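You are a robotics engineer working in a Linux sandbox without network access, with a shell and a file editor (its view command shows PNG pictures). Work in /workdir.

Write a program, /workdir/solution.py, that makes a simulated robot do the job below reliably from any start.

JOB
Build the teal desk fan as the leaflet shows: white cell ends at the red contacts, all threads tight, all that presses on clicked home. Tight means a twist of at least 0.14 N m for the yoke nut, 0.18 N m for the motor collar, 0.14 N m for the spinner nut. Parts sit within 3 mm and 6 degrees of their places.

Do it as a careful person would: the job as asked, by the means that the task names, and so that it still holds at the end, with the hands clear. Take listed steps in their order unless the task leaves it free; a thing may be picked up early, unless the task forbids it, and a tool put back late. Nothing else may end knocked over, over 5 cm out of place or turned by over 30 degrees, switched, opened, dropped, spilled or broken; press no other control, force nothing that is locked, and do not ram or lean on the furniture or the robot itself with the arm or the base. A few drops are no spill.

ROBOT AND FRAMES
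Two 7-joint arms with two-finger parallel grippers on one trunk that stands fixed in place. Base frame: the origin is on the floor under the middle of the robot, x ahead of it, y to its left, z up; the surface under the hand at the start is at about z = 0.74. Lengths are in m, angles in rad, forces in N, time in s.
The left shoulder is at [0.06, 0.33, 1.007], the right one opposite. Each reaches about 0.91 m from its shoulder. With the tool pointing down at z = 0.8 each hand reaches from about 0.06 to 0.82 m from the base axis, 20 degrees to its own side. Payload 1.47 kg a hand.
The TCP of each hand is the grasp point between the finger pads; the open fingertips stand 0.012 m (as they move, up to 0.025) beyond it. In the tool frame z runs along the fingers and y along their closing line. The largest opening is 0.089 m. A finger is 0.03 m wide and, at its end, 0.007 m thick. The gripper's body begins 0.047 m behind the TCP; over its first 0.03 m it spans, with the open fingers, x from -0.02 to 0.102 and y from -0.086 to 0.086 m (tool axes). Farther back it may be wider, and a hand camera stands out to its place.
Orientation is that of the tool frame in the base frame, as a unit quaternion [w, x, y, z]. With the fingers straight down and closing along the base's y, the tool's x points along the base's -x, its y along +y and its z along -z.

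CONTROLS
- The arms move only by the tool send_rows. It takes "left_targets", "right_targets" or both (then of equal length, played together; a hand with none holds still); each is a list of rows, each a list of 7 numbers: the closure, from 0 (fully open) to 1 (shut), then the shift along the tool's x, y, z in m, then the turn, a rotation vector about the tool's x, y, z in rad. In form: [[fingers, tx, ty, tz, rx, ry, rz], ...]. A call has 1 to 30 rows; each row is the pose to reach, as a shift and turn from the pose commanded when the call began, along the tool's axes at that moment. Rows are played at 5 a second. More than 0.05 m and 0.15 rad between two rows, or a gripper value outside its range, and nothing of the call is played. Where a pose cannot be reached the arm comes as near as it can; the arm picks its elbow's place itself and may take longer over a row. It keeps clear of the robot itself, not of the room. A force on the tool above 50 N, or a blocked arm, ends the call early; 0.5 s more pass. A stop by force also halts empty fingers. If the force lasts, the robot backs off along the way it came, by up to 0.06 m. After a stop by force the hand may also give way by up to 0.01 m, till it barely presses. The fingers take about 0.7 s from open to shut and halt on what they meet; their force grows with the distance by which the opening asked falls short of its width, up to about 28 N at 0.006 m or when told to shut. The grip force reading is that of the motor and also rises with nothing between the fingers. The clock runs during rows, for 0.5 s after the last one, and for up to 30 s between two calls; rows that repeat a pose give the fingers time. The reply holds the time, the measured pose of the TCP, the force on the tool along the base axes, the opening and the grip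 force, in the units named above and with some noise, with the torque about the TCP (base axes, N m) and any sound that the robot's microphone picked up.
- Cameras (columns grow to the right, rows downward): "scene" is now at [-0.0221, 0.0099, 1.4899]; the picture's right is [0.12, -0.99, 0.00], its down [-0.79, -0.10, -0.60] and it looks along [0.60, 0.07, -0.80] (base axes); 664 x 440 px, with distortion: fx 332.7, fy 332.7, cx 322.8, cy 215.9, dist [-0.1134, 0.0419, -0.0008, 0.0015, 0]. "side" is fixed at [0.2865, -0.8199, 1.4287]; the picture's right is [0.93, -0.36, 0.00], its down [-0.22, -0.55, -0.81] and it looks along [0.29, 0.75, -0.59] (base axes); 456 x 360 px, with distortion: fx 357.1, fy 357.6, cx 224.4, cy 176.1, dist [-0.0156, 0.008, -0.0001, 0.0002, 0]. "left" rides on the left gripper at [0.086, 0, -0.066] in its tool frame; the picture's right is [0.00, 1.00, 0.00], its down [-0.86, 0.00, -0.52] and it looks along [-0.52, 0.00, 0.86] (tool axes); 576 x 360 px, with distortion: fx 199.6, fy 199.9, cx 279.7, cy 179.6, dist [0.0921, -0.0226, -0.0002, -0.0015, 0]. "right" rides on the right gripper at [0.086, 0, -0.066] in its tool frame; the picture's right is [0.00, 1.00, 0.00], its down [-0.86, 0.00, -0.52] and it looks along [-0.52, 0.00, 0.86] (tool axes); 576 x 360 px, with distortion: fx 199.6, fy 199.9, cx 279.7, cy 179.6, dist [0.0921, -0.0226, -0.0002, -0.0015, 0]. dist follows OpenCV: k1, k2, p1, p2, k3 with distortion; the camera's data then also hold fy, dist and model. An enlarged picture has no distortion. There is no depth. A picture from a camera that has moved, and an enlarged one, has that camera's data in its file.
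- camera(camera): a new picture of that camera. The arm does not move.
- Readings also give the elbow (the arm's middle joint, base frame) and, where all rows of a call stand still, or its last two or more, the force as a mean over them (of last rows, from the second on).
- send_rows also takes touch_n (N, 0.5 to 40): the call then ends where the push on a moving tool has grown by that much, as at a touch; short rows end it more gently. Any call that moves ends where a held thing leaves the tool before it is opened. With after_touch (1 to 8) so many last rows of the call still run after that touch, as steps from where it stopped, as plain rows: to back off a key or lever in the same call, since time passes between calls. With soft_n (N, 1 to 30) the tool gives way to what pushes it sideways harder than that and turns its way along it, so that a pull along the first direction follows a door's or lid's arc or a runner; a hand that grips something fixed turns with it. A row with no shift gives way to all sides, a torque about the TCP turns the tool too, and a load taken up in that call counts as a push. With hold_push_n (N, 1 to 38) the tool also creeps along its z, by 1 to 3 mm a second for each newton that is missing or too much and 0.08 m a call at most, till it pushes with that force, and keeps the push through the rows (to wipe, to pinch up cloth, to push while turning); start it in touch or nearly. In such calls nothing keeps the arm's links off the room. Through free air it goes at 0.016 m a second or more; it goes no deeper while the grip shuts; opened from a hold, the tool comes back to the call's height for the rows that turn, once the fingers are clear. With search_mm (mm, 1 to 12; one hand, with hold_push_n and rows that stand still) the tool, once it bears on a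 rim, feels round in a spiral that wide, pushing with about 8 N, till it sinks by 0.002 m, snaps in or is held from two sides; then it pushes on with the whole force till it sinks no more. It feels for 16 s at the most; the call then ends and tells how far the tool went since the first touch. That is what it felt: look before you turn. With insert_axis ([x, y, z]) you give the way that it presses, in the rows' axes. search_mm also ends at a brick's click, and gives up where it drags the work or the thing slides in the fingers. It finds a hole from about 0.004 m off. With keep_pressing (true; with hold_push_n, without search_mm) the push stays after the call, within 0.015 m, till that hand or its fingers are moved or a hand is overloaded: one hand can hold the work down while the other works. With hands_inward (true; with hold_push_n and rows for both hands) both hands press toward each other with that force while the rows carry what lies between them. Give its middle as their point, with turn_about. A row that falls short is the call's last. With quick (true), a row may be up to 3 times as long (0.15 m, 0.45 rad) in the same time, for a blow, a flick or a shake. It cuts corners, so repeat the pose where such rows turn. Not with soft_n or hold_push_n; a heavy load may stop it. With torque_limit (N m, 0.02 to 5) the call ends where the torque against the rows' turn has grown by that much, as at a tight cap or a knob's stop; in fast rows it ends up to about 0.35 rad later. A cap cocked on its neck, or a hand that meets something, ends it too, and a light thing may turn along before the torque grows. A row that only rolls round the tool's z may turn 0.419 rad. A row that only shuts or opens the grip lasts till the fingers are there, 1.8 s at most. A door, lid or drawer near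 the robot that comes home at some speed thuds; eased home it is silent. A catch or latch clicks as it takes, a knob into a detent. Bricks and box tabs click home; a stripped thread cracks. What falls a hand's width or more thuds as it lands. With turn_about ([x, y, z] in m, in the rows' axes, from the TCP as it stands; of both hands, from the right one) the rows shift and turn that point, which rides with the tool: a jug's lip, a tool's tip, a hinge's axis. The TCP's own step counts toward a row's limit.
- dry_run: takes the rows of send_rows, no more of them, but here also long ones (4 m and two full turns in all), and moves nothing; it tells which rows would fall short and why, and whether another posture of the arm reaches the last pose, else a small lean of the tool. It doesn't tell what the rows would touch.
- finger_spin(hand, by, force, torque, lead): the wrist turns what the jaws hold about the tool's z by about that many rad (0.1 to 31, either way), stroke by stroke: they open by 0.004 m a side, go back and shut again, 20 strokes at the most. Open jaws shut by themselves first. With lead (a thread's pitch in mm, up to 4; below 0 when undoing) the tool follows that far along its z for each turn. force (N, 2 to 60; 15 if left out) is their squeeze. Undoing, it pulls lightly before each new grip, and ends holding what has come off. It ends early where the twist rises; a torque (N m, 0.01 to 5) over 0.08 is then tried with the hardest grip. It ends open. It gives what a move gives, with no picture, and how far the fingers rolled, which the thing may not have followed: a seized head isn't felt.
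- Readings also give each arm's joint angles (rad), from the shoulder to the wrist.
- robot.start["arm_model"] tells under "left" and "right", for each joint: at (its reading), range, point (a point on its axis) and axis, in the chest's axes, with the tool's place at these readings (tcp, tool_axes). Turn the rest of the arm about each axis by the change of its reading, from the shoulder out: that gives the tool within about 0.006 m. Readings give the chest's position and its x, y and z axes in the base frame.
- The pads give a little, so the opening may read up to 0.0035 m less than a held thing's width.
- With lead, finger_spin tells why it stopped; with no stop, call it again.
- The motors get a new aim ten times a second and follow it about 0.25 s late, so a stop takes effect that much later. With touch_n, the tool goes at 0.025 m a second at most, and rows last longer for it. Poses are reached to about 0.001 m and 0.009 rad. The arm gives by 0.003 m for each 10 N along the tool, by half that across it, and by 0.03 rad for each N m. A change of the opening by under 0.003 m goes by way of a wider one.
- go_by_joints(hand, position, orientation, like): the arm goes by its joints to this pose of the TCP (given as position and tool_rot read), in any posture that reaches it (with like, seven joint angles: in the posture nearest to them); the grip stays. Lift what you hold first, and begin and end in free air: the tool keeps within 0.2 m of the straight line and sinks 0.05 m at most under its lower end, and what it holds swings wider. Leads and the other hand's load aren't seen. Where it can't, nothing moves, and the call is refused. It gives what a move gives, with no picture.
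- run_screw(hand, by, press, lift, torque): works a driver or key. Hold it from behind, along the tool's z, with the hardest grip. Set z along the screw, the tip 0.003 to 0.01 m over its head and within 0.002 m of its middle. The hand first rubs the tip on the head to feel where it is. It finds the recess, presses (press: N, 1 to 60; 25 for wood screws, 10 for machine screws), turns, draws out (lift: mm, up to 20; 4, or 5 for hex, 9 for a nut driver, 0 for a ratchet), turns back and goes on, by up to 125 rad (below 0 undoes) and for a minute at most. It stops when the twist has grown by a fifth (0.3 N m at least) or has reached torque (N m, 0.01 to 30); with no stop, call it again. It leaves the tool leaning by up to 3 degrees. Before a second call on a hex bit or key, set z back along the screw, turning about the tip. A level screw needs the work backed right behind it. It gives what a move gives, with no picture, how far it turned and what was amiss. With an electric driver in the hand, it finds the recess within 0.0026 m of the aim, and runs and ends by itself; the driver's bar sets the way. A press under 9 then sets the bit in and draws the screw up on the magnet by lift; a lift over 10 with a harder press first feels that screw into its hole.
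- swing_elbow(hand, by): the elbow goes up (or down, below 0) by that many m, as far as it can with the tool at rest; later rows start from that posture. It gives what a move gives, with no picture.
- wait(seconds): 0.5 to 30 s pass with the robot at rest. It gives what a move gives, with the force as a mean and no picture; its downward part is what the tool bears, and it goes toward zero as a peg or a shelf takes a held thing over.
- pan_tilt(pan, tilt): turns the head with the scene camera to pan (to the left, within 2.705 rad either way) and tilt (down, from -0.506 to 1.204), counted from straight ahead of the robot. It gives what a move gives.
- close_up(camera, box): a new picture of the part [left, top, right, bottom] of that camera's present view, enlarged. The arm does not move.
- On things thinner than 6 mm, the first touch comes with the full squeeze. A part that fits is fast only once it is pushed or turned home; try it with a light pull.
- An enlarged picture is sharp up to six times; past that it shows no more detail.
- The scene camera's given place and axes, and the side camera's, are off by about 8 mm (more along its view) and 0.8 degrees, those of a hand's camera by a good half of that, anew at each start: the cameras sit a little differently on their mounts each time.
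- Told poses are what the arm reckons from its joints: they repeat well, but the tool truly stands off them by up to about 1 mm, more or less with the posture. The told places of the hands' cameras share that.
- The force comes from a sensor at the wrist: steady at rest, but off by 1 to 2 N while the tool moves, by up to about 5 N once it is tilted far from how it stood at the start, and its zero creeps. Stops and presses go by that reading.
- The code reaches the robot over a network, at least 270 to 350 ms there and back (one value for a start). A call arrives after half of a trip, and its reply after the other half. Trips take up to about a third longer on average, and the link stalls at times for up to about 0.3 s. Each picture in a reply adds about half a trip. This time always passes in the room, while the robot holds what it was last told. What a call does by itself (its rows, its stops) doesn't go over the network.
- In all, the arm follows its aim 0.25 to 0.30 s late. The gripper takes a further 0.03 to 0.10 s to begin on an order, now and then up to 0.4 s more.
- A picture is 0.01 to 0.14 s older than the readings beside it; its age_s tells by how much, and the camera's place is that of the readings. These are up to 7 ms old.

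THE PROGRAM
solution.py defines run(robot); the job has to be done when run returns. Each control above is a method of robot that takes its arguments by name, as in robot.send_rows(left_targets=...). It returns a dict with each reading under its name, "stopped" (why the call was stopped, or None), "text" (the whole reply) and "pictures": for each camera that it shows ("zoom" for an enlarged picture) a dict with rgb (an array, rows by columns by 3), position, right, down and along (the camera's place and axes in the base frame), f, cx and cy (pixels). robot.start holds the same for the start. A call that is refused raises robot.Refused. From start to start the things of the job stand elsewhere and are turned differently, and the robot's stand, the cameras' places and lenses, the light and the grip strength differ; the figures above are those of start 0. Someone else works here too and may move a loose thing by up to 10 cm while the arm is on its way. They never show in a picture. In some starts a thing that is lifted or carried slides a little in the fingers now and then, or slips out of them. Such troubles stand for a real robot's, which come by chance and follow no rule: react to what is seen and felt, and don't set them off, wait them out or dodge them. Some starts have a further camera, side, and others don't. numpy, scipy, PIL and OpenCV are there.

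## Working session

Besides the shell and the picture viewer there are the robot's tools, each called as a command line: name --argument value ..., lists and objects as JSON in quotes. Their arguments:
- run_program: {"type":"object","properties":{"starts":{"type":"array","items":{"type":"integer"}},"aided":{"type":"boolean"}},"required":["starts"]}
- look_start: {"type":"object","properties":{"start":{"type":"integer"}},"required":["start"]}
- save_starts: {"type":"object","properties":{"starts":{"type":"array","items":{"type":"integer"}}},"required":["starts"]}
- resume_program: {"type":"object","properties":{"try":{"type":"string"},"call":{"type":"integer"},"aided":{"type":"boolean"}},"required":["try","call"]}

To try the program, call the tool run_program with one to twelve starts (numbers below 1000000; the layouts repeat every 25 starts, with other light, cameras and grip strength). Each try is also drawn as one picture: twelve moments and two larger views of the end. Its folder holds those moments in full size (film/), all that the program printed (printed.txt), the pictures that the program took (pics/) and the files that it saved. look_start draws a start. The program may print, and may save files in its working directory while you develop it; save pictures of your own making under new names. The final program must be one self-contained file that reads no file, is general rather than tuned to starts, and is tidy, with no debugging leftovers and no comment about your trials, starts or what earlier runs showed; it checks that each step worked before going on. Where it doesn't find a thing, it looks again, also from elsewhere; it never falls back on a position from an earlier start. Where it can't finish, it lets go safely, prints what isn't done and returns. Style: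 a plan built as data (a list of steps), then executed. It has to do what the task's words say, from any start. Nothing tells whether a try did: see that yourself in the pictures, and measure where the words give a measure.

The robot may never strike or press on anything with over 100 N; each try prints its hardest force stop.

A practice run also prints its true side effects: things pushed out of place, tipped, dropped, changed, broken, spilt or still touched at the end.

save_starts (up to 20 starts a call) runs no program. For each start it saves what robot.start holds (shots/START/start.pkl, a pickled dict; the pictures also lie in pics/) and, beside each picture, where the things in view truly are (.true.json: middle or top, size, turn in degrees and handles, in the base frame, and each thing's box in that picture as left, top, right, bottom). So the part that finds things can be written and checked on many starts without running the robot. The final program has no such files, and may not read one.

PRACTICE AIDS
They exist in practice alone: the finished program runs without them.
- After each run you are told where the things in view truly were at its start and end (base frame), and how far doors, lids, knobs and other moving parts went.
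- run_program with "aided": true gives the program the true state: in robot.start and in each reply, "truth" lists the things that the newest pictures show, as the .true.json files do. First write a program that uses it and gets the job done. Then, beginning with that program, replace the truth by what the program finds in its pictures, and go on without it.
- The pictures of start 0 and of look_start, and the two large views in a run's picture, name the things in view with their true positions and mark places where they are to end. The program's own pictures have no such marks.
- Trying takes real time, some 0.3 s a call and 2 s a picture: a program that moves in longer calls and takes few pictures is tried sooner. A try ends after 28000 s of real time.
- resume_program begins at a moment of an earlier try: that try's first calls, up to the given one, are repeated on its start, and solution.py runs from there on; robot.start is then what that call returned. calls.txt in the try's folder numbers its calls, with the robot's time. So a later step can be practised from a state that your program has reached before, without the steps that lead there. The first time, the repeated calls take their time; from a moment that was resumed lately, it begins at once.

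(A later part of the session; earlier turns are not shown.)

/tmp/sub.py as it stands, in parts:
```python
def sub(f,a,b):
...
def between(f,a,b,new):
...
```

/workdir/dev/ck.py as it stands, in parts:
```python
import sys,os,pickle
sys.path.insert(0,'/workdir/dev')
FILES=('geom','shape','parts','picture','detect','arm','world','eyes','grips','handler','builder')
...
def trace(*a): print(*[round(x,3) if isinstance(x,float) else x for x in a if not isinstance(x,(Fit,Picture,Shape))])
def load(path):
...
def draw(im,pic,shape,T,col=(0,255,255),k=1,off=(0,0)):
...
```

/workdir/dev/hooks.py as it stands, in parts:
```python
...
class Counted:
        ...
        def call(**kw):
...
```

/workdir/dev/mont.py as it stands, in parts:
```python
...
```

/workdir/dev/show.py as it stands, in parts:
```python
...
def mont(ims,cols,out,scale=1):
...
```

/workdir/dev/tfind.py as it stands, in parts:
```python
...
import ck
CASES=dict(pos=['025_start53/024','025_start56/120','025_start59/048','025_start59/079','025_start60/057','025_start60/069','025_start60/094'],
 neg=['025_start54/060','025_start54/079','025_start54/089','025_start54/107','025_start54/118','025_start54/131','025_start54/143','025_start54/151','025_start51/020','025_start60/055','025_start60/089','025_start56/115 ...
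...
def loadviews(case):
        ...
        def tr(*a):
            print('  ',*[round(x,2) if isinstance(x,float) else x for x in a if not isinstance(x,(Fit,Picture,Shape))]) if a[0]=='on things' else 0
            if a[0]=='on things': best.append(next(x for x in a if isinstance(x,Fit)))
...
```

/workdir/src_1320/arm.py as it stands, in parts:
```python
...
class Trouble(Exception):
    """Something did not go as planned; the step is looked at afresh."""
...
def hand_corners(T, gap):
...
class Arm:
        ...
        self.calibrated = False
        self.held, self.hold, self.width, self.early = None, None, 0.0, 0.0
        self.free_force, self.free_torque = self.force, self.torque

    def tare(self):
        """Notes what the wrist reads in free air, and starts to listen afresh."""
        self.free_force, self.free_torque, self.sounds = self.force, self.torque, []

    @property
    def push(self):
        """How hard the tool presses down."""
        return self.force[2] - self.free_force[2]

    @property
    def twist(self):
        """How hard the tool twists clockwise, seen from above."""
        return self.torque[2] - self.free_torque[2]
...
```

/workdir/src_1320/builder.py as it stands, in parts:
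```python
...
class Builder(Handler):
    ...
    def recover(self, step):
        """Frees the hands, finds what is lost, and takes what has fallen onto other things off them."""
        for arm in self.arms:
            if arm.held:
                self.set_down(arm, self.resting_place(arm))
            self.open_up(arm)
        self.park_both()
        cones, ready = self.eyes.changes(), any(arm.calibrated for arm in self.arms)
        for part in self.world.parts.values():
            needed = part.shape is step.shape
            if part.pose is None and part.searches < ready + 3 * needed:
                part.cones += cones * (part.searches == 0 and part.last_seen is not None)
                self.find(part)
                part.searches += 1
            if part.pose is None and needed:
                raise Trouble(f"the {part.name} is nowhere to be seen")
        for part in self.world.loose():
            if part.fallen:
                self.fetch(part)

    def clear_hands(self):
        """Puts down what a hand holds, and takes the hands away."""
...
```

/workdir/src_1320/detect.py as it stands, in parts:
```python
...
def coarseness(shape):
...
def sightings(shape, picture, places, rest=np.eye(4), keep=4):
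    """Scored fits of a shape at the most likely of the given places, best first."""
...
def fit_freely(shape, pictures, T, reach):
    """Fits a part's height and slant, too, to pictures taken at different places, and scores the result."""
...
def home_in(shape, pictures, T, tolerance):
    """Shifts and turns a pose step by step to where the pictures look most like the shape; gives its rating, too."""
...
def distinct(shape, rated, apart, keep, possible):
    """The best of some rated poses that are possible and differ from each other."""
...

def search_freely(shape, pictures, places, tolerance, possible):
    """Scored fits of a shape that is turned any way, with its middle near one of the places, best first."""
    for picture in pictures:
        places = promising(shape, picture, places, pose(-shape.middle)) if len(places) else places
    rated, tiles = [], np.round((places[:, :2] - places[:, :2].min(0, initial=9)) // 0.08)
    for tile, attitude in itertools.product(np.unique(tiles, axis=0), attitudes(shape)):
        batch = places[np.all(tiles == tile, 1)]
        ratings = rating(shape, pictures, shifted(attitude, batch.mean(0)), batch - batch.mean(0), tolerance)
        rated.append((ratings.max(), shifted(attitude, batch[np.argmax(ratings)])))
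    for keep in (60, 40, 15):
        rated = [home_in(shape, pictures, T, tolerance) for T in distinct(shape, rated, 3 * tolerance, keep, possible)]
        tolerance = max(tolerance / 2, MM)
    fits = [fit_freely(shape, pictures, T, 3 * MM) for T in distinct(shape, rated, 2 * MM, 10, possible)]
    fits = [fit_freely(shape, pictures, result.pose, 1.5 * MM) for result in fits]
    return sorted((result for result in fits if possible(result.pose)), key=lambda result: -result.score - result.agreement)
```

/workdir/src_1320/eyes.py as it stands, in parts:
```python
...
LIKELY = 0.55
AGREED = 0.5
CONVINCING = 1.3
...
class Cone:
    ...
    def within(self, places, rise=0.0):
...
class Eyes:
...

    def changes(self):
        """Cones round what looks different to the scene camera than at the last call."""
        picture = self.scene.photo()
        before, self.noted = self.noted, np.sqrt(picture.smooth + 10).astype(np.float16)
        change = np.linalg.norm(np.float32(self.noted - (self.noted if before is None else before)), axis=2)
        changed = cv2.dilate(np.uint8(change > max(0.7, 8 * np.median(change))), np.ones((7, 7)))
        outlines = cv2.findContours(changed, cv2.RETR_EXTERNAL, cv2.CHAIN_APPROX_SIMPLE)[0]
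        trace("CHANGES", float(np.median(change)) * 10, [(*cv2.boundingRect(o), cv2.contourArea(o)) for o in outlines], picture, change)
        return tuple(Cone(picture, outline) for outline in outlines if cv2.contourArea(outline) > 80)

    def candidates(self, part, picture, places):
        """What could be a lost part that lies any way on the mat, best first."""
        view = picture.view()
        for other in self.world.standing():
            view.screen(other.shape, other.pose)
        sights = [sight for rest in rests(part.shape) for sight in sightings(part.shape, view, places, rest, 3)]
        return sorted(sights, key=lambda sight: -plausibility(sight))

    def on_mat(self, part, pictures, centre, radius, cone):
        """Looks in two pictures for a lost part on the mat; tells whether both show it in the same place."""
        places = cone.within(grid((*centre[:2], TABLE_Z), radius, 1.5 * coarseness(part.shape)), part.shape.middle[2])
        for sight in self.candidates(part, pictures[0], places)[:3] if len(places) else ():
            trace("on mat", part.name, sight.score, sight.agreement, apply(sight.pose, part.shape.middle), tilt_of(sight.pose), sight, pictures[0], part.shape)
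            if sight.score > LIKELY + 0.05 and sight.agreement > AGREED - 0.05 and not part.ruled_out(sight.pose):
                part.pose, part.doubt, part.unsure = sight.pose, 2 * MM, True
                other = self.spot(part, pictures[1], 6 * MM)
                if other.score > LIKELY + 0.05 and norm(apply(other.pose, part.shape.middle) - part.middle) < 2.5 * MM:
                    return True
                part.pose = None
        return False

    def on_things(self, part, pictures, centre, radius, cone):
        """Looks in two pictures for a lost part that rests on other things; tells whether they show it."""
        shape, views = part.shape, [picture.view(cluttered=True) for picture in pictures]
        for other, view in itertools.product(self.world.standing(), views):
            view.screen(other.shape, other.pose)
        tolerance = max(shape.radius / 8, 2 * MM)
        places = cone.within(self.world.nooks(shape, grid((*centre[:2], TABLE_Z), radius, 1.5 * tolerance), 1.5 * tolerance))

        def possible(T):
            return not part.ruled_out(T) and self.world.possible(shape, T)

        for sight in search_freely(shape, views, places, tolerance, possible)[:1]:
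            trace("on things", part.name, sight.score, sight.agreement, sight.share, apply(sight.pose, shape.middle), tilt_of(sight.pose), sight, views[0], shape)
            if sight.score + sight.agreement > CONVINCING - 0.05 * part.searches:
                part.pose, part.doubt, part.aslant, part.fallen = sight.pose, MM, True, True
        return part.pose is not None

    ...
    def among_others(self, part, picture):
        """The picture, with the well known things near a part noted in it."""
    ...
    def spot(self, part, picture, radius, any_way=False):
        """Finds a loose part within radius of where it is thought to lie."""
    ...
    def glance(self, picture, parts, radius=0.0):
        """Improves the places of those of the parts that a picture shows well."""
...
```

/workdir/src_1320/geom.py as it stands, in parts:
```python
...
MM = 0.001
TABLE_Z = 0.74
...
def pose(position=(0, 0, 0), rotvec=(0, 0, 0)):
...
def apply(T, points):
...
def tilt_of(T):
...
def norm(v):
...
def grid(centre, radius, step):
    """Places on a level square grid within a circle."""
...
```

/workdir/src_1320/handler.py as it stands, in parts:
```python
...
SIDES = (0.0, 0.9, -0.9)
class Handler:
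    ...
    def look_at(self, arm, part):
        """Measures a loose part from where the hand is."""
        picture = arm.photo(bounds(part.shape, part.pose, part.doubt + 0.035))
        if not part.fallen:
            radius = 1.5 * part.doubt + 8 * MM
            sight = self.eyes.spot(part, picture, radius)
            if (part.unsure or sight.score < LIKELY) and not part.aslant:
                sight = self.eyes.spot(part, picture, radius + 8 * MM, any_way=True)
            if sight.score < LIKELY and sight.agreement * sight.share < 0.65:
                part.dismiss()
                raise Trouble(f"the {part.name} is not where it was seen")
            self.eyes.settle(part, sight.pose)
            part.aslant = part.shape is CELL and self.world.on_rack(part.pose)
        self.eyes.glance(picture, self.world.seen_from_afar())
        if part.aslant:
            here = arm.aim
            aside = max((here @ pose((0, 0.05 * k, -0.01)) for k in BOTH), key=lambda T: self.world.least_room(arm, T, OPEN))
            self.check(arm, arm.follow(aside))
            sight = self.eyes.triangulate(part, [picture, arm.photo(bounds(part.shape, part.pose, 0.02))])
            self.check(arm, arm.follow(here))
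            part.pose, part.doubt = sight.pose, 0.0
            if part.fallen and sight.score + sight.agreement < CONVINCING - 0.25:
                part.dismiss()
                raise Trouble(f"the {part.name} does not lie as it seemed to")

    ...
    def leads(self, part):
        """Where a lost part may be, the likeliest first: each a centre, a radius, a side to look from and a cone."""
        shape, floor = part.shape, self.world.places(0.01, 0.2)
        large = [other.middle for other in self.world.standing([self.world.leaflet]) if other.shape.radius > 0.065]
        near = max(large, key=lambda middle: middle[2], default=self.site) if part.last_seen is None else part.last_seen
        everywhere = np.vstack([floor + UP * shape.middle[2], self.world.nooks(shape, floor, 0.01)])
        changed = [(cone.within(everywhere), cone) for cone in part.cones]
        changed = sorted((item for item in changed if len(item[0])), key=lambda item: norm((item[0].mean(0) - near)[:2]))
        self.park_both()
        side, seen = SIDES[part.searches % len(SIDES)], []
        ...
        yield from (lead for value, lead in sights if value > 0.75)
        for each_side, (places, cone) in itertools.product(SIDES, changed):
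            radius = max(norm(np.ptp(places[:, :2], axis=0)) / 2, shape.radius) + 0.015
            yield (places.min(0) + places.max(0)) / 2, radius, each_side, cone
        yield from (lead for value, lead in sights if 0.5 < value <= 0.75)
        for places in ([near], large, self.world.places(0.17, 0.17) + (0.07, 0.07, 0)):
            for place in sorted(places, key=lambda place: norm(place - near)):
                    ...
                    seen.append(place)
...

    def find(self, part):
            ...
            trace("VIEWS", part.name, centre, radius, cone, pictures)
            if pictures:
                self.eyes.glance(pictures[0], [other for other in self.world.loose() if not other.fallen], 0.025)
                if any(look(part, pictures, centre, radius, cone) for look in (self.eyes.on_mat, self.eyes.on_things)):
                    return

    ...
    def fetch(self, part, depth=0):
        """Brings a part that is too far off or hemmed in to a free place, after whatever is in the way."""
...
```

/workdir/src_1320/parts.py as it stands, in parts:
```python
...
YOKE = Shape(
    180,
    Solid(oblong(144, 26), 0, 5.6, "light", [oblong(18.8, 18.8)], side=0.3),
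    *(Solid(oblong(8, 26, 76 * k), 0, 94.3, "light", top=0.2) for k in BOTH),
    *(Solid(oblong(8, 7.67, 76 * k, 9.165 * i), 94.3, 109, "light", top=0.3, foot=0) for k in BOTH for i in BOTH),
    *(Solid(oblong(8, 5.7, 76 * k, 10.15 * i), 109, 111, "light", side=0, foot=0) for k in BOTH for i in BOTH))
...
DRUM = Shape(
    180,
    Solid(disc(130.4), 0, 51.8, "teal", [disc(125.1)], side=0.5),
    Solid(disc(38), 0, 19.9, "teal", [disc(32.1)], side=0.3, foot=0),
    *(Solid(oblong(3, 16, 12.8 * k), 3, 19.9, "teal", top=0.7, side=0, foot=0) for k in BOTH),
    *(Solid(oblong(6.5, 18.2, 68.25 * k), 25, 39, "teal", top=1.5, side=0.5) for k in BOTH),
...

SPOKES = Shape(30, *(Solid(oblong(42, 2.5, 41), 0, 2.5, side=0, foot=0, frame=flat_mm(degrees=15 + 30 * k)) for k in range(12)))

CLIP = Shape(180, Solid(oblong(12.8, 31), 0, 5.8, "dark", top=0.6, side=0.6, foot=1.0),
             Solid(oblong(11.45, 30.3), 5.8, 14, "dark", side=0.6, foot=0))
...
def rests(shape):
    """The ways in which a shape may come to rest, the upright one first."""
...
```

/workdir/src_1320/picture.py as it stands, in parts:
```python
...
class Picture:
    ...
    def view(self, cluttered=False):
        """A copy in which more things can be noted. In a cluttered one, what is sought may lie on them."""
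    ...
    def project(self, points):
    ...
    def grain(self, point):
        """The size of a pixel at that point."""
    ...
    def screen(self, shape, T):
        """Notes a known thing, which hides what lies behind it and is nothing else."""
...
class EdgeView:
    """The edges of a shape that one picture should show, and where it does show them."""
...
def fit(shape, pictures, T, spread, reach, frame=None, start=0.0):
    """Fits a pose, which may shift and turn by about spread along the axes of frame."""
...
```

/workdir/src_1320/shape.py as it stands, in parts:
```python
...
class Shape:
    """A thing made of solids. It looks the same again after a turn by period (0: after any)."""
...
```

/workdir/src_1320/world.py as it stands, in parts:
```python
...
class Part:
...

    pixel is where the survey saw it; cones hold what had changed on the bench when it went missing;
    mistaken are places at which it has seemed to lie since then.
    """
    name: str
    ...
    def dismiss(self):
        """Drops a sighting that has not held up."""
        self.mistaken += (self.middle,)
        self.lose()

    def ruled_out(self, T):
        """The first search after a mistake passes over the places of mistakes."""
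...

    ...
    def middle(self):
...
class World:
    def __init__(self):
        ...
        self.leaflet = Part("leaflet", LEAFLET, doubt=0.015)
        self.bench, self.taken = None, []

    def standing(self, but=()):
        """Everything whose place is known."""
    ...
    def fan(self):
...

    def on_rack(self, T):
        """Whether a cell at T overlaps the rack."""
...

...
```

```bash
cd /workdir; cat > /tmp/t1.py <<'E'
import sys
sys.argv=['x']
sys.path.insert(0,'/workdir/dev')
from tfind import *
import ck
tiles=[]
for case in ['039_start150/143','039_start150/171','039_start145/144','025_start56/120']:
    eyes,part,pics,centre,radius=loadviews(case)
    w=eyes.world; drum,yoke=w.parts['drum'],w.parts['yoke']
    t=time.time()
    spread=(MM,4*MM,2*MM,0.05,0.01,0.03)
    out=[]
    for tilt in (-0.2,-0.1,0,0.1,0.2):
        T=yoke.pose@pose(rotvec=(tilt,0,0))@inv(yoke.pose)@drum.pose
        s=fit(DRUM,pics,T,spread,8*MM,T)
        s=fit(DRUM,pics,s.pose,spread,3*MM,s.pose)
        out.append(s)
        print(case,tilt,round(s.agreement,2),twist(inv(drum.pose)@s.pose)*1000,round(time.time()-t,1))
    s=max(out,key=lambda s:s.agreement)
    ch=s.pose@inv(drum.pose)
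    for q in w.fan():
        if q.middle[2]>TABLE_Z+0.06: q.pose=ch@q.pose
    best=[]
    def tr(*a):
        if a[0]=='on things':
            print('  ',*[round(x,2) if isinstance(x,float) else x for x in a if not isinstance(x,(Fit,Picture,Shape))]); best.append(next(x for x in a if isinstance(x,Fit)))
    ck.trace=tr
    if part.name=='motor':
        t=time.time(); print(eyes.on_things(part,pics,centre,radius,eyes.cone),time.time()-t)
    for k,p in enumerate(pics):
        im=p.rgb[...,::-1].astype(np.uint8).copy()
        for q in w.fan():
            if q.middle[2]>TABLE_Z+0.06: draw(im,p,q.shape,q.pose,(255,0,255))
        if best: draw(im,p,part.shape,best[0].pose)
        c=p.project(drum.middle).astype(int); r=int(0.11/p.grain(drum.middle))
        im=cv2.resize(im[max(0,c[1]-r):c[1]+r,max(0,c[0]-r):c[0]+r],(400,400))
        f=f'/tmp/tf_{case.replace("/","_")}_{k}.jpg'; cv2.imwrite(f,im); tiles.append(f)
os.system('python /workdir/dev/mont.py /workdir/v/a.png 4 1 '+' '.join(tiles))
E
python /tmp/t1.py; grep -n -i "motor\|drum\|yoke" runs/025_start56/printed.txt | head
```

```text
039_start150/143 -0.2 0.26 [  0.22 -12.8   -5.2  212.62  11.71 -28.98] 0.1
039_start150/143 -0.1 0.28 [ -0.79  -6.63  -3.93 102.79  -3.64  29.93] 0.1
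039_start150/143 0 0.34 [ -0.6    0.79  -3.66  -5.14  21.96 -10.95] 0.2
039_start150/143 0.1 0.78 [  -1.09    6.69    3.07 -252.03    6.76   -8.13] 0.3
039_start150/143 0.2 0.57 [   0.19   10.49   -1.06 -153.99  -22.85  -27.25] 0.4
   on things motor 0.9 0.85 0.87 [0.47 0.02 0.83] 2.88
True 63.41080665588379
039_start150/171 -0.2 0.26 [  0.13 -13.2   -5.76 208.21  10.55 -13.21] 0.1
039_start150/171 -0.1 0.28 [ -0.12  -5.91  -2.72 116.76  -1.37  34.38] 0.1
039_start150/171 0 0.32 [ -0.59   1.23  -3.1    2.11  13.63 -10.33] 0.2
039_start150/171 0.1 0.77 [  -1.05    6.98    2.96 -251.03    8.3    -2.5 ] 0.3
039_start150/171 0.2 0.58 [  -0.13   10.64   -1.56 -154.47  -15.47  -32.07] 0.4
   on things motor 0.9 0.84 0.87 [0.47 0.02 0.83] 2.89
True 53.5919828414917
039_start145/144 -0.2 0.21 [  -0.41   12.93   -0.58 -209.74  -11.62   11.59] 0.1
039_start145/144 -0.1 0.32 [  1.2    1.92  -2.1  -93.66   2.52 -35.5 ] 0.3
039_start145/144 0 0.78 [-0.32 -0.35  1.24 -1.95  4.42 -2.8 ] 0.4
039_start145/144 0.1 0.38 [ -0.44  -1.76   0.07 100.33  20.95  74.26] 0.5
039_start145/144 0.2 0.2 [  0.65 -12.93  -0.9  186.58  -0.33  17.78] 0.7
025_start56/120 -0.2 0.38 [   0.89    8.04    2.67 -315.36  -31.54   37.47] 0.2
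025_start56/120 -0.1 0.45 [   0.49    6.3     1.66 -232.76  -18.2    73.43] 0.3
025_start56/120 0 0.26 [  0.37   2.06   1.13  35.99 -16.68  20.02] 0.5
025_start56/120 0.1 0.24 [  0.06  -6.2    2.08 103.42  -7.4  -26.8 ] 0.6
025_start56/120 0.2 0.23 [  0.22 -12.42  -0.31 217.43  -1.64  11.07] 0.7
   on things motor 0.72 0.59 0.78 [0.32 0.04 0.77] 2.96
True 56.155224084854126
2:motor: the motor has slipped out of the fingers
3:motor: the motor cannot be reached
4:motor: the motor cannot be reached
5:motor: the motor cannot be reached
6:motor: the motor cannot be reached
7:motor: the motor cannot be reached
8:motor: the motor cannot be reached
9:motor: the motor cannot be reached
10:motor: the motor cannot be reached
11:motor: the motor cannot be reached
```

View /workdir/v/a.png

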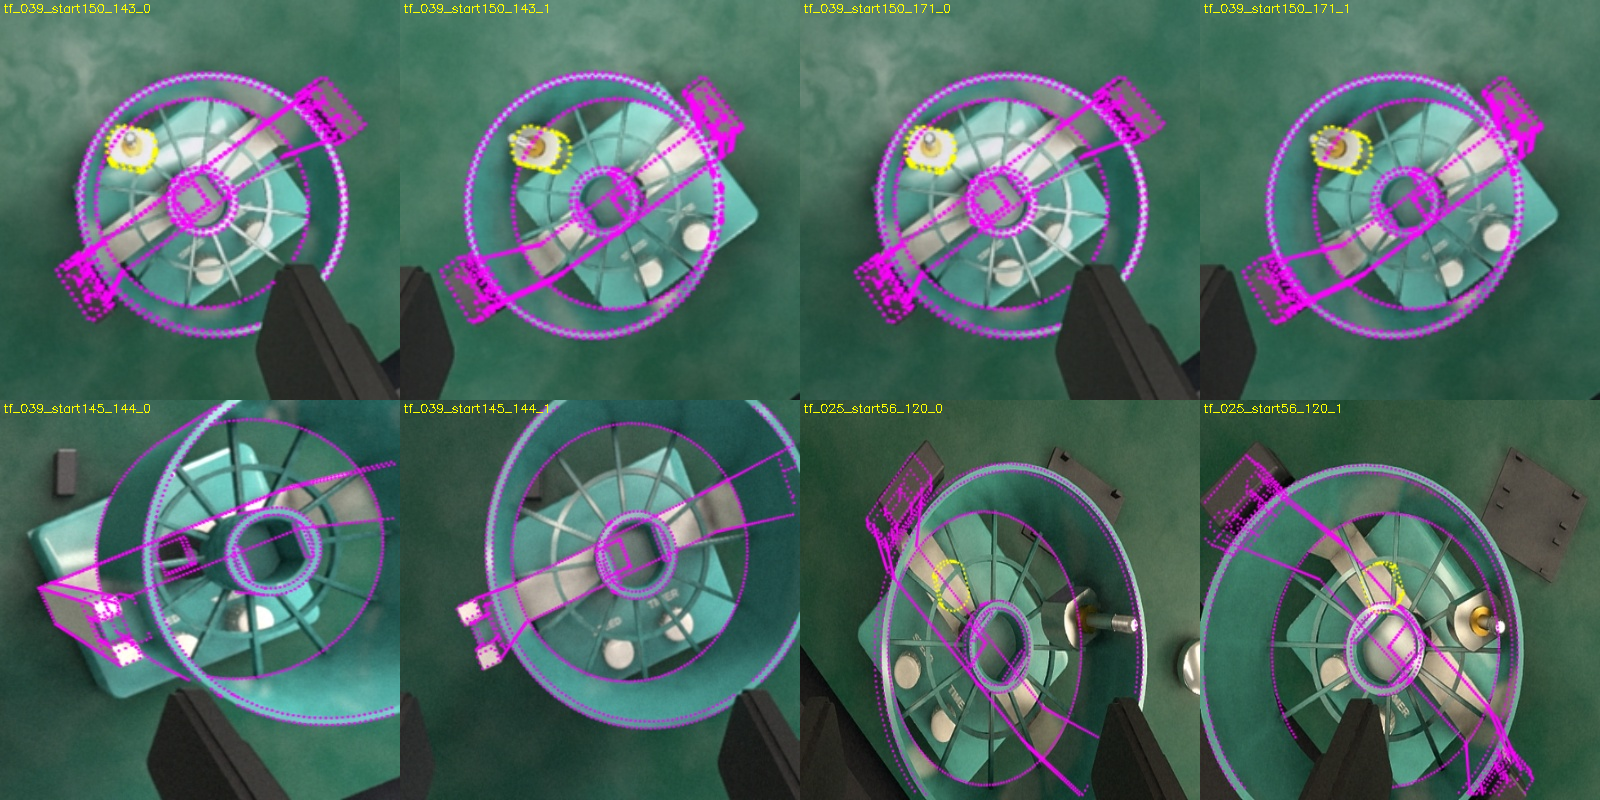

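```bash
cd /workdir/src; cat > /tmp/e1.py <<'E'
from sub import *
sub('world.py','''        self.bench, self.taken = None, []
''','''        self.bench, self.taken, self.upright = None, [], {}
''')
sub('world.py','''    def on_rack(self, T):''','''    def lean_head(self, T=None):
        """Notes that the drum is at T, with the yoke leaning after it; without T, that they stand as they did before."""
        for part, before in self.upright.items():
            part.pose = before
        self.upright = {}
        if T is not None:
            drum, yoke = self.parts["drum"].pose, self.parts["yoke"].pose
            _, y, z = apply(inv(yoke) @ T, TRUNNIONS)
            self.upright = {part: part.pose for part in self.fan() if part.middle[2] > yoke[2, 3] + 0.03}
            for part in self.upright:
                on_yoke = part.shape in (YOKE, CLIP)
                part.pose = (yoke @ pose(rotvec=(-math.atan2(y, z), 0, 0)) @ inv(yoke) if on_yoke else T @ inv(drum)) @ part.pose

    def on_rack(self, T):''')
sub('parts.py','''SPOKES = Shape(''','''TRUNNIONS = np.array([0, 0, 34 * MM])

SPOKES = Shape(''')
sub('eyes.py','''    def candidates(self, part, picture, places):''','''    def check_head(self, pictures):
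        """Measures how far the drum and the yoke lean in their play, as they do under a part that has fallen in."""
        drum, yoke, sights = self.world.parts["drum"], self.world.parts["yoke"], []
        self.world.lean_head()
        for sway, nod in itertools.product(np.linspace(-0.16, 0.16, 5), np.linspace(-0.4, 0.4, 9)) if drum.fitted else ():
            T = yoke.pose @ pose(rotvec=(sway, 0, 0)) @ inv(yoke.pose) @ drum.pose @ pose(TRUNNIONS, (nod, 0, 0))
            sights.append(fit(DRUM, pictures, T @ pose(-TRUNNIONS), (MM, 4 * MM, MM, 0.05, 0.01, 0.03), 6 * MM, T))
        sight = max(sights, key=lambda result: result.agreement, default=None)
        trace("head", *([sight.agreement, sight.share, twist(inv(drum.pose) @ sight.pose) * 1000] if sight else []))
        if sight and sight.agreement * sight.share > AGREED - 0.1 and tilt_of(sight.pose) > 0.03:
            self.world.lean_head(sight.pose)

    def candidates(self, part, picture, places):''')
E
PYTHONPATH=../dev python /tmp/e1.py; cat > /tmp/t1.py <<'E'
import sys
cases=sys.argv[1:]
sys.argv=['x']
sys.path.insert(0,'/workdir/dev')
from tfind import *
import ck
tiles=[]
sf=ck.search_freely
def spy(shape,*a):
    r=sf(shape,*a)
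    for s in r: print('     ',round(s.score,2),round(s.agreement,2),round(s.share,2),(apply(s.pose,shape.middle)*1000).round(),round(tilt_of(s.pose),2),round(sum(v.trust.sum()*1 for v in s.views),1))
    return r
ck.search_freely=spy
for case in cases:
    eyes,part,pics,centre,radius=loadviews(case)
    w=eyes.world; w.upright={}; drum,yoke=w.parts['drum'],w.parts['yoke']
    best=[]
    def tr(*a):
        print('  ',*[round(x,2) if isinstance(x,float) else x for x in a if not isinstance(x,(Fit,Picture,Shape))])
        if a[0]=='on things': best.append(next(x for x in a if isinstance(x,Fit)))
    ck.trace=tr
    t=time.time(); eyes.check_head(pics); print(case,time.time()-t)
    t=time.time(); print(eyes.on_things(part,pics,centre,radius,eyes.cone),time.time()-t)
    for k,p in enumerate(pics):
        im=p.rgb[...,::-1].astype(np.uint8).copy()
        for q in w.fan():
            if q.middle[2]>TABLE_Z+0.06: draw(im,p,q.shape,q.pose,(255,0,255))
        if best: draw(im,p,part.shape,best[0].pose)
        c=p.project(drum.middle).astype(int); r=int(0.11/p.grain(drum.middle))
        im=cv2.resize(im[max(0,c[1]-r):c[1]+r,max(0,c[0]-r):c[0]+r],(400,400))
        f=f'/tmp/tf_{case.replace("/","_")}_{k}.jpg'; cv2.imwrite(f,im); tiles.append(f)
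E
cd /workdir; python /tmp/t1.py 039_start150/143 > /tmp/o1 2>&1 & python /tmp/t1.py 025_start56/120 > /tmp/o2 2>&1; wait; cat /tmp/o1 /tmp/o2; cd /workdir;  python dev/mont.py v/a.png 4 1 /tmp/tf_039_start150_143_?.jpg /tmp/tf_025_start56_120_?.jpg
```

```text
   head 0.78 1.0 [  -1.06    6.66    2.97 -252.3     5.81   -6.07]
039_start150/143 1.8449883460998535
      0.9 0.85 0.87 [472.  21. 828.] 2.88 37.5
      0.9 0.85 0.87 [472.  21. 828.] 2.88 37.5
      0.89 0.85 0.81 [482.  25. 834.] 2.87 34.8
      0.89 0.81 1.0 [483.  24. 833.] 2.89 37.6
      0.9 0.8 0.96 [481.  27. 835.] 2.83 38.0
      0.9 0.78 1.0 [479.  26. 833.] 2.88 37.2
      0.86 0.83 0.84 [483.  24. 834.] 2.88 35.0
      0.89 0.79 0.88 [479.  24. 828.] 2.95 34.2
      0.89 0.78 0.9 [480.  24. 828.] 2.92 34.5
      0.89 0.77 0.95 [477.  26. 828.] 2.86 36.3
   on things motor 0.9 0.85 0.87 [0.47 0.02 0.83] 2.88
True 139.66136980056763
   head 0.78 0.8 [   1.13    7.28    3.51 -264.4     2.21   -5.24]
025_start56/120 3.54378604888916
      0.73 0.54 0.85 [322.  34. 779.] 2.41 77.0
      0.73 0.52 0.87 [325.  38. 775.] 2.45 82.5
      0.72 0.53 0.92 [318.  49. 779.] 2.57 77.6
      0.72 0.53 0.93 [317.  49. 779.] 2.58 76.4
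      0.72 0.53 0.93 [317.  48. 778.] 2.58 76.0
      0.7 0.52 0.99 [323.  33. 774.] 2.9 65.3
      0.71 0.49 0.85 [324.  40. 772.] 2.5 80.3
      0.67 0.52 0.75 [321.  32. 767.] 2.81 51.5
      0.69 0.49 0.81 [321.  34. 769.] 2.84 50.8
      0.69 0.45 0.96 [319.  53. 777.] 2.7 65.8
   on things motor 0.73 0.54 0.85 [0.32 0.03 0.78] 2.41
False 161.44139909744263
```

View /workdir/v/a.png

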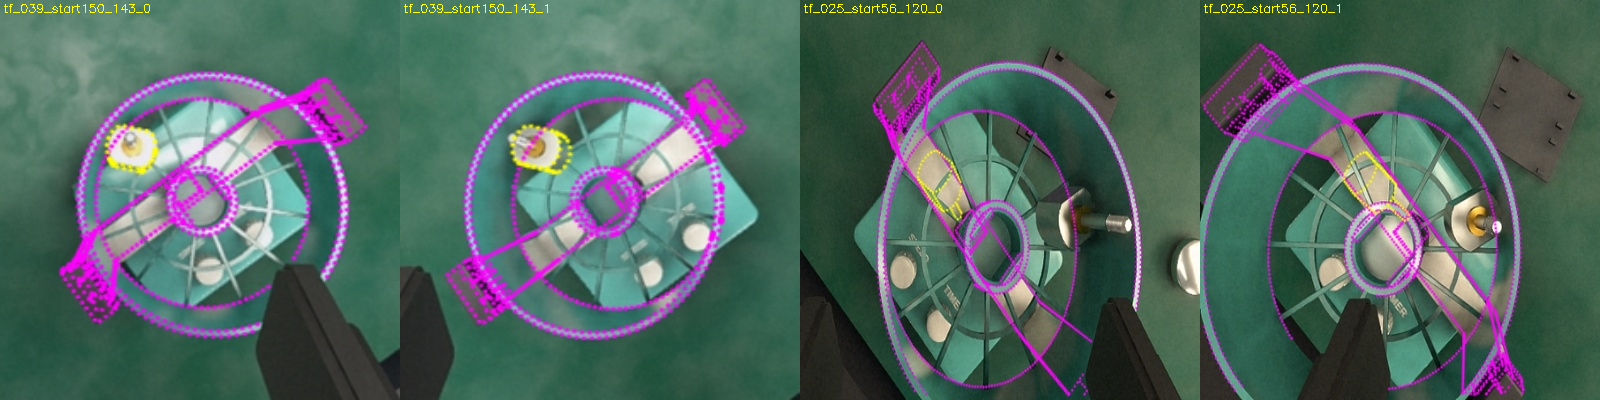

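```bash
cd /workdir/src; cat > /tmp/e1.py <<'E'
from sub import *
between('detect.py','''    for keep in (60, 40, 15):''',None,'''    fits = []
    for group in (list(some) for _, some in itertools.groupby(sorted(rated, key=fallen_over), fallen_over)):
        for keep, scale in ((40, 1), (25, 2), (10, 4)):
            reach = max(tolerance / scale, MM)
            group = [home_in(shape, pictures, T, reach) for T in distinct(shape, group, 3 * reach, keep, possible)]
        fits += [fit_freely(shape, pictures, T, 3 * MM) for T in distinct(shape, group, 2 * MM, 6, possible)]
    fits = [fit_freely(shape, pictures, result.pose, 1.5 * MM) for result in fits]
    return sorted((result for result in fits if possible(result.pose)), key=lambda result: -result.score - result.agreement)
''')
sub('detect.py','''def search_freely(shape, pictures, places, tolerance, possible):
    """Scored fits of a shape that is turned any way, with its middle near one of the places, best first."""
''','''def search_freely(shape, pictures, places, tolerance, possible):
    """Scored fits of a shape that is turned any way, with its middle near one of the places, best first."""
    def fallen_over(item):
        return int(tilt_of(item[1]) > 0.7) + int(tilt_of(item[1]) > 2.2)

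''')
E
PYTHONPATH=../dev python /tmp/e1.py; cd /workdir; export OMP_NUM_THREADS=1 OPENBLAS_NUM_THREADS=1; head -30 src/geom.py; python /tmp/t1.py 039_start150/143 > /tmp/o1 2>&1 & python /tmp/t1.py 025_start56/120 > /tmp/o2 2>&1; wait; cat /tmp/o1 /tmp/o2
```

```text
"""Builds the teal desk fan of the leaflet with a two-armed robot."""
import copy
import functools
import itertools
import math
import re
from dataclasses import dataclass, replace

import cv2
import numpy as np
from numpy.linalg import inv
from scipy.ndimage import maximum_filter1d
from scipy.optimize import least_squares
from scipy.spatial import cKDTree
from scipy.spatial.transform import Rotation
from scipy.stats import qmc

MM = 0.001
TABLE_Z = 0.74
UP = np.array([0.0, 0.0, 1.0])


# --------------------------------------------------------------------------
# Poses (4 x 4 matrices)
# --------------------------------------------------------------------------

def pose(position=(0, 0, 0), rotvec=(0, 0, 0)):
    T = np.eye(4)
    T[:3, :3] = cv2.Rodrigues(np.array(rotvec, float))[0]
    T[:3, 3] = position
   head 0.78 1.0 [  -1.06    6.66    2.97 -252.3     5.81   -6.07]
039_start150/143 1.7375566959381104
      0.9 0.85 0.87 [472.  21. 828.] 2.88 37.5
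      0.9 0.8 0.96 [481.  27. 835.] 2.83 38.0
      0.86 0.83 0.84 [483.  24. 834.] 2.88 35.0
      0.89 0.79 0.88 [479.  24. 828.] 2.95 34.2
      0.89 0.78 0.9 [480.  24. 828.] 2.92 34.5
      0.87 0.8 0.96 [480.  19. 860.] 0.25 89.1
      0.89 0.77 0.95 [477.  26. 828.] 2.86 36.3
      0.86 0.81 0.96 [480.  19. 859.] 0.26 89.9
      0.85 0.78 0.95 [480.  19. 860.] 0.25 85.3
      0.87 0.75 0.91 [472.  19. 832.] 2.94 38.0
      0.85 0.75 0.96 [479.  19. 860.] 0.25 89.6
      0.84 0.75 0.98 [479.  19. 860.] 0.25 89.6
      0.83 0.76 0.94 [479.  19. 859.] 0.14 86.5
      0.77 0.64 0.87 [419.  74. 778.] 2.53 30.4
      0.77 0.63 0.84 [418.  73. 776.] 2.53 29.2
      0.8 0.6 0.94 [420. -40. 781.] 2.91 34.5
      0.77 0.61 0.88 [418.  73. 776.] 2.55 30.2
      0.74 0.59 0.84 [414.  72. 778.] 2.43 32.3
   on things motor 0.9 0.85 0.87 [0.47 0.02 0.83] 2.88
True 75.63225817680359
   head 0.78 0.8 [   1.13    7.28    3.51 -264.4     2.21   -5.24]
025_start56/120 3.383410692214966
      0.85 0.8 0.96 [378. -21. 861.] 0.38 183.8
      0.85 0.79 0.96 [378. -21. 861.] 0.38 183.8
      0.86 0.77 0.96 [378. -21. 861.] 0.38 183.8
      0.79 0.64 0.95 [378. -21. 859.] 0.26 182.7
      0.79 0.63 0.96 [378. -21. 861.] 0.38 186.2
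      0.75 0.62 1.0 [378. -21. 858.] 0.27 195.1
      0.73 0.54 0.85 [322.  34. 779.] 2.41 77.0
      0.73 0.54 0.93 [317.  49. 779.] 2.56 77.3
      0.73 0.52 0.87 [325.  38. 775.] 2.45 82.5
      0.72 0.53 0.92 [318.  49. 779.] 2.57 77.6
      0.72 0.53 0.93 [317.  49. 779.] 2.58 76.4
      0.72 0.53 0.93 [317.  48. 778.] 2.58 76.0
      0.72 0.52 0.88 [319.  41. 773.] 2.52 80.2
      0.71 0.52 0.88 [317.  50. 786.] 2.42 84.3
      0.71 0.51 0.85 [325.  39. 772.] 2.49 82.0
      0.69 0.53 0.84 [318.  52. 780.] 2.39 80.5
      0.71 0.5 0.83 [324.  39. 775.] 2.46 77.9
      0.71 0.49 0.85 [324.  40. 772.] 2.5 80.3
   on things motor 0.85 0.8 0.96 [ 0.38 -0.02  0.86] 0.38
True 106.85239720344543
```

```bash
cd /workdir/src; cat > /tmp/e1.py <<'E'
from sub import *
sub('detect.py','''    return sorted((result for result in fits if possible(result.pose)), key=lambda result: -result.score - result.agreement)
''','''    return sorted((result for result in fits if result.share > 0.45 and possible(result.pose)), key=evidence, reverse=True)
''')
sub('detect.py','''def search_freely(shape''','''def evidence(result):
    """Of two fits that are about as good, the one that accounts for more edges is the likelier."""
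    return result.score + result.agreement + 0.2 * math.log(sum(view.trust.sum() for view in result.views))


def search_freely(shape''')
# on the mat
between('eyes.py','''    def on_mat(self''','''    def on_things(self''','''    def on_mat(self, part, pictures, centre, radius, cone):
        """Looks for a lost part on the mat; tells whether two pictures show it in one place, or one shows it plainly."""
        shape = part.shape
        places = cone.within(grid((*centre[:2], TABLE_Z), radius, 1.5 * coarseness(shape)), shape.middle[2])
        for first, second in itertools.permutations(pictures) if len(places) else ():
            for sight in self.candidates(part, first, places)[:3]:
                trace("on mat", part.name, sight.score, sight.agreement, apply(sight.pose, shape.middle), tilt_of(sight.pose), sight, first, shape)
                if sight.score > LIKELY + 0.05 and sight.agreement > AGREED - 0.05 and not part.ruled_out(sight.pose, False):
                    part.pose, part.doubt, part.unsure = sight.pose, 2 * MM, True
                    other = self.spot(part, second, 6 * MM)
                    again = other.score > LIKELY + 0.05 and norm(apply(other.pose, shape.middle) - part.middle) < 2.5 * MM
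                    hidden = EdgeView(shape, self.among_others(part, second), inv(second.camera) @ part.pose).share < 0.6
                    if again or hidden and sight.score + sight.agreement * sight.share > CONVINCING + 0.15:
                        return True
                    part.pose = None
        return False

''')
sub('eyes.py','''        for other in self.world.standing():
            view.screen(other.shape, other.pose)
        sights = [sight for rest in rests(part.shape) for sight in sightings(part.shape, view, places, rest, 3)]
''','''        for other in self.world.standing():
            view.screen(other.shape, other.pose)
        places = places[~self.world.under_leaflet(places)]
        sights = [sight for rest in rests(part.shape) for sight in sightings(part.shape, view, places, rest, 3) if len(places)]
''') if 0 else None
sub('eyes.py','''not part.ruled_out(T) and self''','''not part.ruled_out(T, True) and self''')
sub('world.py','''        self.mistaken += (self.middle,)
''','''        self.mistaken += ((self.middle, self.fallen),)
''')
between('world.py','''    def ruled_out(self''','''    @property''','''    def ruled_out(self, T, fallen):
        """The first search after a mistake does not take the part to lie so again."""
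        middle = apply(T, self.shape.middle)
        return not self.searches and any(norm(middle - place) < 8 * MM and then == fallen for place, then in self.mistaken)

''')
sub('world.py','''mistaken are places at which it has seemed to lie since then.''','''mistaken are places at which it has seemed to lie since then, on the mat or fallen onto something.''')
sub('handler.py','''            if part.fallen:
                part.dismiss()
            raise Trouble(f"the {part.name} cannot be reached")''','''            part.dismiss()
            self.failed.clear()
            raise Trouble(f"the {part.name} cannot be reached")''')
sub('handler.py','''            if pictures:
                self.eyes.glance(''','''            if pictures:
                self.eyes.check_head(pictures)
                self.eyes.glance(''')
sub('builder.py','''            if part.fallen:
                self.fetch(part)
''','''            if part.fallen:
                self.fetch(part)
        self.world.lean_head()
''')
E
PYTHONPATH=../dev python /tmp/e1.py; grep -n "^LEAFLET" -A8 parts.py; grep -n "def holds" -A12 shape.py | head -40; cat ../dev/tgrasp.py; sed -n 1,60p arm.py
```

```text
107:LEAFLET = Shape(360, Solid(oblong(305, 510, 152.5), -3, 0, "light", side=0, foot=0,
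108-                           frame=pose(rotvec=(0, -math.radians(55), 0))))
109-
110-BENCH = Shape(180, Solid(oblong(845, 1222), -1, 0, "mat", side=0, foot=0))
111-
112-
113-def likenesses(shape, T):
114-    """The poses in which a shape looks as it does at T."""
115-    step = shape.period or math.radians(15)
70:    def holds(self, points):
71-        """Whether each point lies within the solid."""
72-        points = apply(inv(self.frame), points)
73-        return self.covers(points[:, :2]) & (points[:, 2] > self.low) & (points[:, 2] < self.high)
74-
75-    def inside(self, spacing):
76-        """Evenly spaced places within the outline."""
77-        low, high = self.starts.min(0), self.starts.max(0)
78-        counts = np.maximum(2, (high - low) // spacing).astype(int)
79-        xy = low + (np.mgrid[:counts[0], :counts[1]].reshape(2, -1).T + 0.5) * (high - low) / counts
80-        return xy[self.covers(xy)]
81-
82-    def skin(self, spacing):
--
194:    def holds(self, points):
195-        return np.any([solid.holds(points) for solid in self.solids], 0)
196-
197-    @functools.cached_property
198-    def core(self):
199-        """Points that fill the shape."""
200-        points = qmc.scale(qmc.Halton(3, seed=0).random(2000), self.corners.min(0), self.corners.max(0))
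201-        return points[self.holds(points)][:200]
202-
203-    @functools.cached_property
204-    def key(self):
205-        """The same shape with only those edges trusted that tell how it is turned."""
206-        solids = [copy.copy(solid) for solid in self.solids]
import sys,time,glob
A=sys.argv[1:]
from ck import *
START=pickle.load(open('/workdir/shots/0/start.pkl','rb'))
class R: start=START
def report(b,p):
    for awkward in (False,True):
        t=time.time(); G=list(b.reachable([p],functools.partial(fetching_grasps,awkward=awkward))); g=b.best_grasp(G)
        print('  awkward',awkward,len(G),'->',g and (g.arm.side,round(math.degrees(lean_of(g.tool))),round(g.width*1000,1),round(g.gap*1000,1),round(float(g.cost),1)),round(time.time()-t,1),'s')
        if g: break
    else:
        R=[]
        for g in G:
            room=b.world.room(g.arm,g.tool,g.width+g.slack+3*MM); k=min(room,key=lambda k:room[k]+(k is None)*2*MM); R.append((room[k],getattr(k,'name',None),g))
        R.sort(key=lambda r:-r[0])
        for r,n,g in R[:4]: print('    ',round(r*1000,1),n,g.arm.side,'lean',round(math.degrees(lean_of(g.tool))),'head',round(math.degrees(heading_of(g.tool))),round(g.width*1000),round(g.slack*1000),[getattr(x,'name',x) for x in b.hindrances(g)])
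        return
    g.arm.held,g.arm.hold,g.arm.width=p,g.hold,g.width; g.arm.pose=g.tool; g.arm.gap=g.width
    try: T=b.resting_place(g.arm); print('  rest',T[:3,3],tilt_of(T),'drop',(b.releasing(g.arm,T)-T@inv(g.hold))[2,3]*1000)
    except Trouble as e: print('  ',e)
if __name__=='__main__':
  for f in A or sorted(glob.glob('/tmp/w_*.pkl')):
    b=Handler(R()); w,name=Loader(open(f,'rb')).load(); b.world=b.eyes.world=w; p=w.parts[name]; b.site=w.parts['base'].middle
    for a in b.arms: a.calibrated=True
    print(f,name,p.middle,round(tilt_of(p.pose),2)); report(b,p)


# --------------------------------------------------------------------------
# The arms: kinematics, the hand's bulk, moves and cameras
# --------------------------------------------------------------------------

OPEN = 0.0889
DOWN = np.diag([1.0, -1.0, -1.0, 1.0])
UPPER_ARM, FOREARM, WRIST = (0.0525, 0.293), (-0.0775, 0.3425), (-0.076, 0.2469)
STRETCH = 0.6465
ROLL_LIMIT = 2.9


class Trouble(Exception):
    """Something did not go as planned; the step is looked at afresh."""


def fingertip(gap):
    """How far the fingertips stand beyond the TCP."""
    return math.sqrt(0.055 ** 2 - (0.035465 - (OPEN - min(gap, OPEN)) / 2) ** 2) - 0.030039


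def tool_down(x, y, z, yaw=0.0, lean=0.0):
    """A tool pose with the camera on the side of yaw, and the fingers leaning that way."""
    return flat(x, y, z, yaw) @ pose(rotvec=(0, -lean, 0)) @ DOWN


def heading_of(T):
    """The side on which a tool's camera is."""
    return math.atan2(T[0, 1], -T[1, 1])


def lean_of(T):
    return math.atan2(T[2, 0], -T[2, 2])


def backed(T, distance):
    return T @ pose((0, 0, -distance))


@functools.lru_cache(maxsize=None)
def hand_boxes(gap):
    """Lowest and highest corners of boxes that hold the half of the hand on the tool's +y side."""
    pad, tip = gap / 2 / MM, fingertip(gap) / MM
    fingers = [(-15.5, pad, tip - deep, 15.5, pad + thick, tip - shallow)
               for shallow, deep, thick in ((0, 6, 8), (6, 14, 11), (14, 26, 16), (26, 40, 23), (40, 75, 36))]
    body = [(-20, 0, -80, 20, pad + 41, -47), (-40, 0, -160, 40, 60, -77), (-62, 0, -125, 0, 24, -74),
            (60, 0, -95, 106, 26, -47), (0, 0, -160, 112, 28, -80), (-48, 0, -260, 48, 48, -150)]
    return np.array(fingers + body).reshape(-1, 2, 3) * MM


def hand_corners(T, gap):
    corners = np.array([box[pick, [0, 1, 2]] for box in hand_boxes(round(gap, 3))
                        for pick in itertools.product((0, 1), repeat=3)])
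    return apply(T, np.vstack([corners, corners * [1, -1, 1]]))


def box_distance(boxes, points):
    """For each point its distance from the nearest box; below 0 inside."""
    x, y, z = (np.maximum(boxes[:, 0, k, None] - points[:, k], points[:, k] - boxes[:, 1, k, None]) for k in range(3))
```

```bash
cd /workdir/src; cat > /tmp/e1.py <<'E'
from sub import *
sub('handler.py','''            part.dismiss()
            self.failed.clear()
''','''            if part.fallen or part.unsure:
                part.dismiss()
            self.failed.clear()
''')
sub('eyes.py','''    def changes(self):
        """Cones round what looks different to the scene camera than at the last call."""''','''    def changes(self, arms):
        """Cones round what looks different to the scene camera than at the last call, apart from the hands."""''')
sub('eyes.py','''        outlines = cv2.findContours(''','''        for arm in arms:
            hull = cv2.convexHull(np.int32(picture.project(hand_corners(arm.pose, arm.gap))))
            cv2.polylines(cv2.fillConvexPoly(changed, hull, 0), [hull], True, 0, 15)
        outlines = cv2.findContours(''')
sub('builder.py','self.eyes.changes(), ','self.eyes.changes(self.arms), ')
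sub('handler.py','''        for each_side, (places, cone) in itertools.product(SIDES, changed):
            radius = max(norm(np.ptp(places[:, :2], axis=0)) / 2, shape.radius) + 0.015
            yield (places.min(0) + places.max(0)) / 2, radius, each_side, cone
''','''        for each_side, (places, cone) in itertools.product(SIDES, changed):
            centre, radius = (places.min(0) + places.max(0)) / 2, max(norm(np.ptp(places[:, :2], axis=0)) / 2, shape.radius)
            if each_side == side or norm((centre - near)[:2]) < 0.25:
                yield centre, radius + 0.015, each_side, cone
''')
E
PYTHONPATH=../dev python /tmp/e1.py; cd /workdir; cat > /tmp/t2.py <<'E'
import sys
sys.argv=['x']
sys.path.insert(0,'/workdir/dev')
from tfind import *
import ck
b=load('039_start145/ck_15.pkl'); w=b.world
print(w.leaflet.pose[:3,3],w.leaflet.doubt,w.parts['clip2'].middle,apply(inv(w.leaflet.pose),w.parts['clip2'].middle),w.possible(CLIP,w.parts['clip2'].pose))
for case in ['039_start145/144','039_start145/258','039_start145/340','039_start145/353']:
    eyes,part,pics,centre,radius=loadviews(case); part.mistaken=(); eyes.world.upright={}
    print(case,eyes.on_mat(part,pics,centre,radius,eyes.cone))
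E
python /tmp/t2.py; grep -n "class Camera" -A45 src/arm.py | head -70
```

```text
[ 0.87 -0.    0.74] 0.015 [0.85 0.12 0.75] [-0.02  0.12  0.01] False
on mat clip2 0.905 0.804 [0.5  0.11 0.75] 0.0
spot clip2 0.205
039_start145/144 True
on mat clip2 0.903 0.791 [0.5  0.11 0.75] 0.0
spot clip2 0.805
039_start145/258 True
on mat clip2 0.705 0.687 [0.85 0.16 0.76] 1.571
spot clip2 0.602
on mat clip2 0.65 0.583 [0.85 0.12 0.75] 1.571
spot clip2 0.61
039_start145/340 True
on mat clip1 0.675 0.661 [0.49 0.07 0.75] 0.0
spot clip1 0.411
on mat clip1 0.619 0.405 [0.5  0.06 0.75] 0.0
on mat clip1 0.667 0.539 [0.5  0.07 0.76] 1.571
spot clip1 0.388
on mat clip1 0.41 0.826 [0.49 0.07 0.75] 0.0
on mat clip1 0.369 0.363 [0.49 0.06 0.75] 0.0
on mat clip1 0.384 0.734 [0.49 0.07 0.75] 3.142
039_start145/353 False
72:class Camera:
73-    """One of the robot's cameras, with what has been learnt about how it sits."""
74-
75-    def __init__(self, robot, name):
76-        self.robot, self.name = robot, name
77-        self.lens = robot.start["pictures"][name]
78-        self.cast = colour_cast(self.lens["rgb"])
79-        self.place = Picture(self.lens).told
80-        self.correction = np.eye(4)
81-        self.size = np.array(self.lens["rgb"].shape[1::-1])
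82-
83-    def box(self, points):
84-        """The part of the present view that holds the points."""
85-        local = apply(inv(self.place @ self.correction), points)
86-        xy = np.clip(local[:, :2] / np.maximum(local[:, 2:], 0.01), -1.5, 1.5)
87-        square = np.sum(xy ** 2, 1, keepdims=True)
88-        k1, k2 = self.lens.get("dist", (0, 0))[:2]
89-        pixels = self.lens["f"] * xy * (1 + k1 * square + k2 * square ** 2) + [self.lens["cx"], self.lens["cy"]]
90-        half = np.clip(np.ptp(np.clip(pixels, 0, self.size), axis=0) / 2, self.size / 12, self.size / 2)
91-        middle = np.clip((np.clip(pixels, 0, self.size).min(0) + np.clip(pixels, 0, self.size).max(0)) / 2,
92-                         half, self.size - half)
93-        return [int(x) for x in (*(middle - half), *(middle + half))]
94-
95-    def enlarge(self, points=None):
96-        box = [0, 0, *map(int, self.size)] if points is None else self.box(points)
97-        return self.robot.close_up(camera=self.name, box=box)["pictures"]["zoom"]
98-
99-    def photo(self, points=None):
100-        picture = Picture(self.enlarge(points), self.correction, self.cast)
101-        self.place = picture.told
102-        return picture
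103-
104-
105-class Arm:
106-    """An arm that is kept with its elbow up, and what its hand holds. Its tool stands rise higher than it is told."""
107-
108-    def __init__(self, robot, side):
109-        self.robot, self.side = robot, side
110-        self.sign = 1 if side == "left" else -1
111-        self.shoulder = np.array([0.06, 0.33 * self.sign, 1.007])
112-        self.rest = tool_down(0.27, 0.33 * self.sign, 1.22)
113-        self.camera = Camera(robot, side)
114-        self.mount, self.rise, self.sounds = np.eye(4), 0.0, []
115-        place = self.camera.place
116-        self.note(robot.start)
117-        self.mount = inv(self.pose) @ place
```

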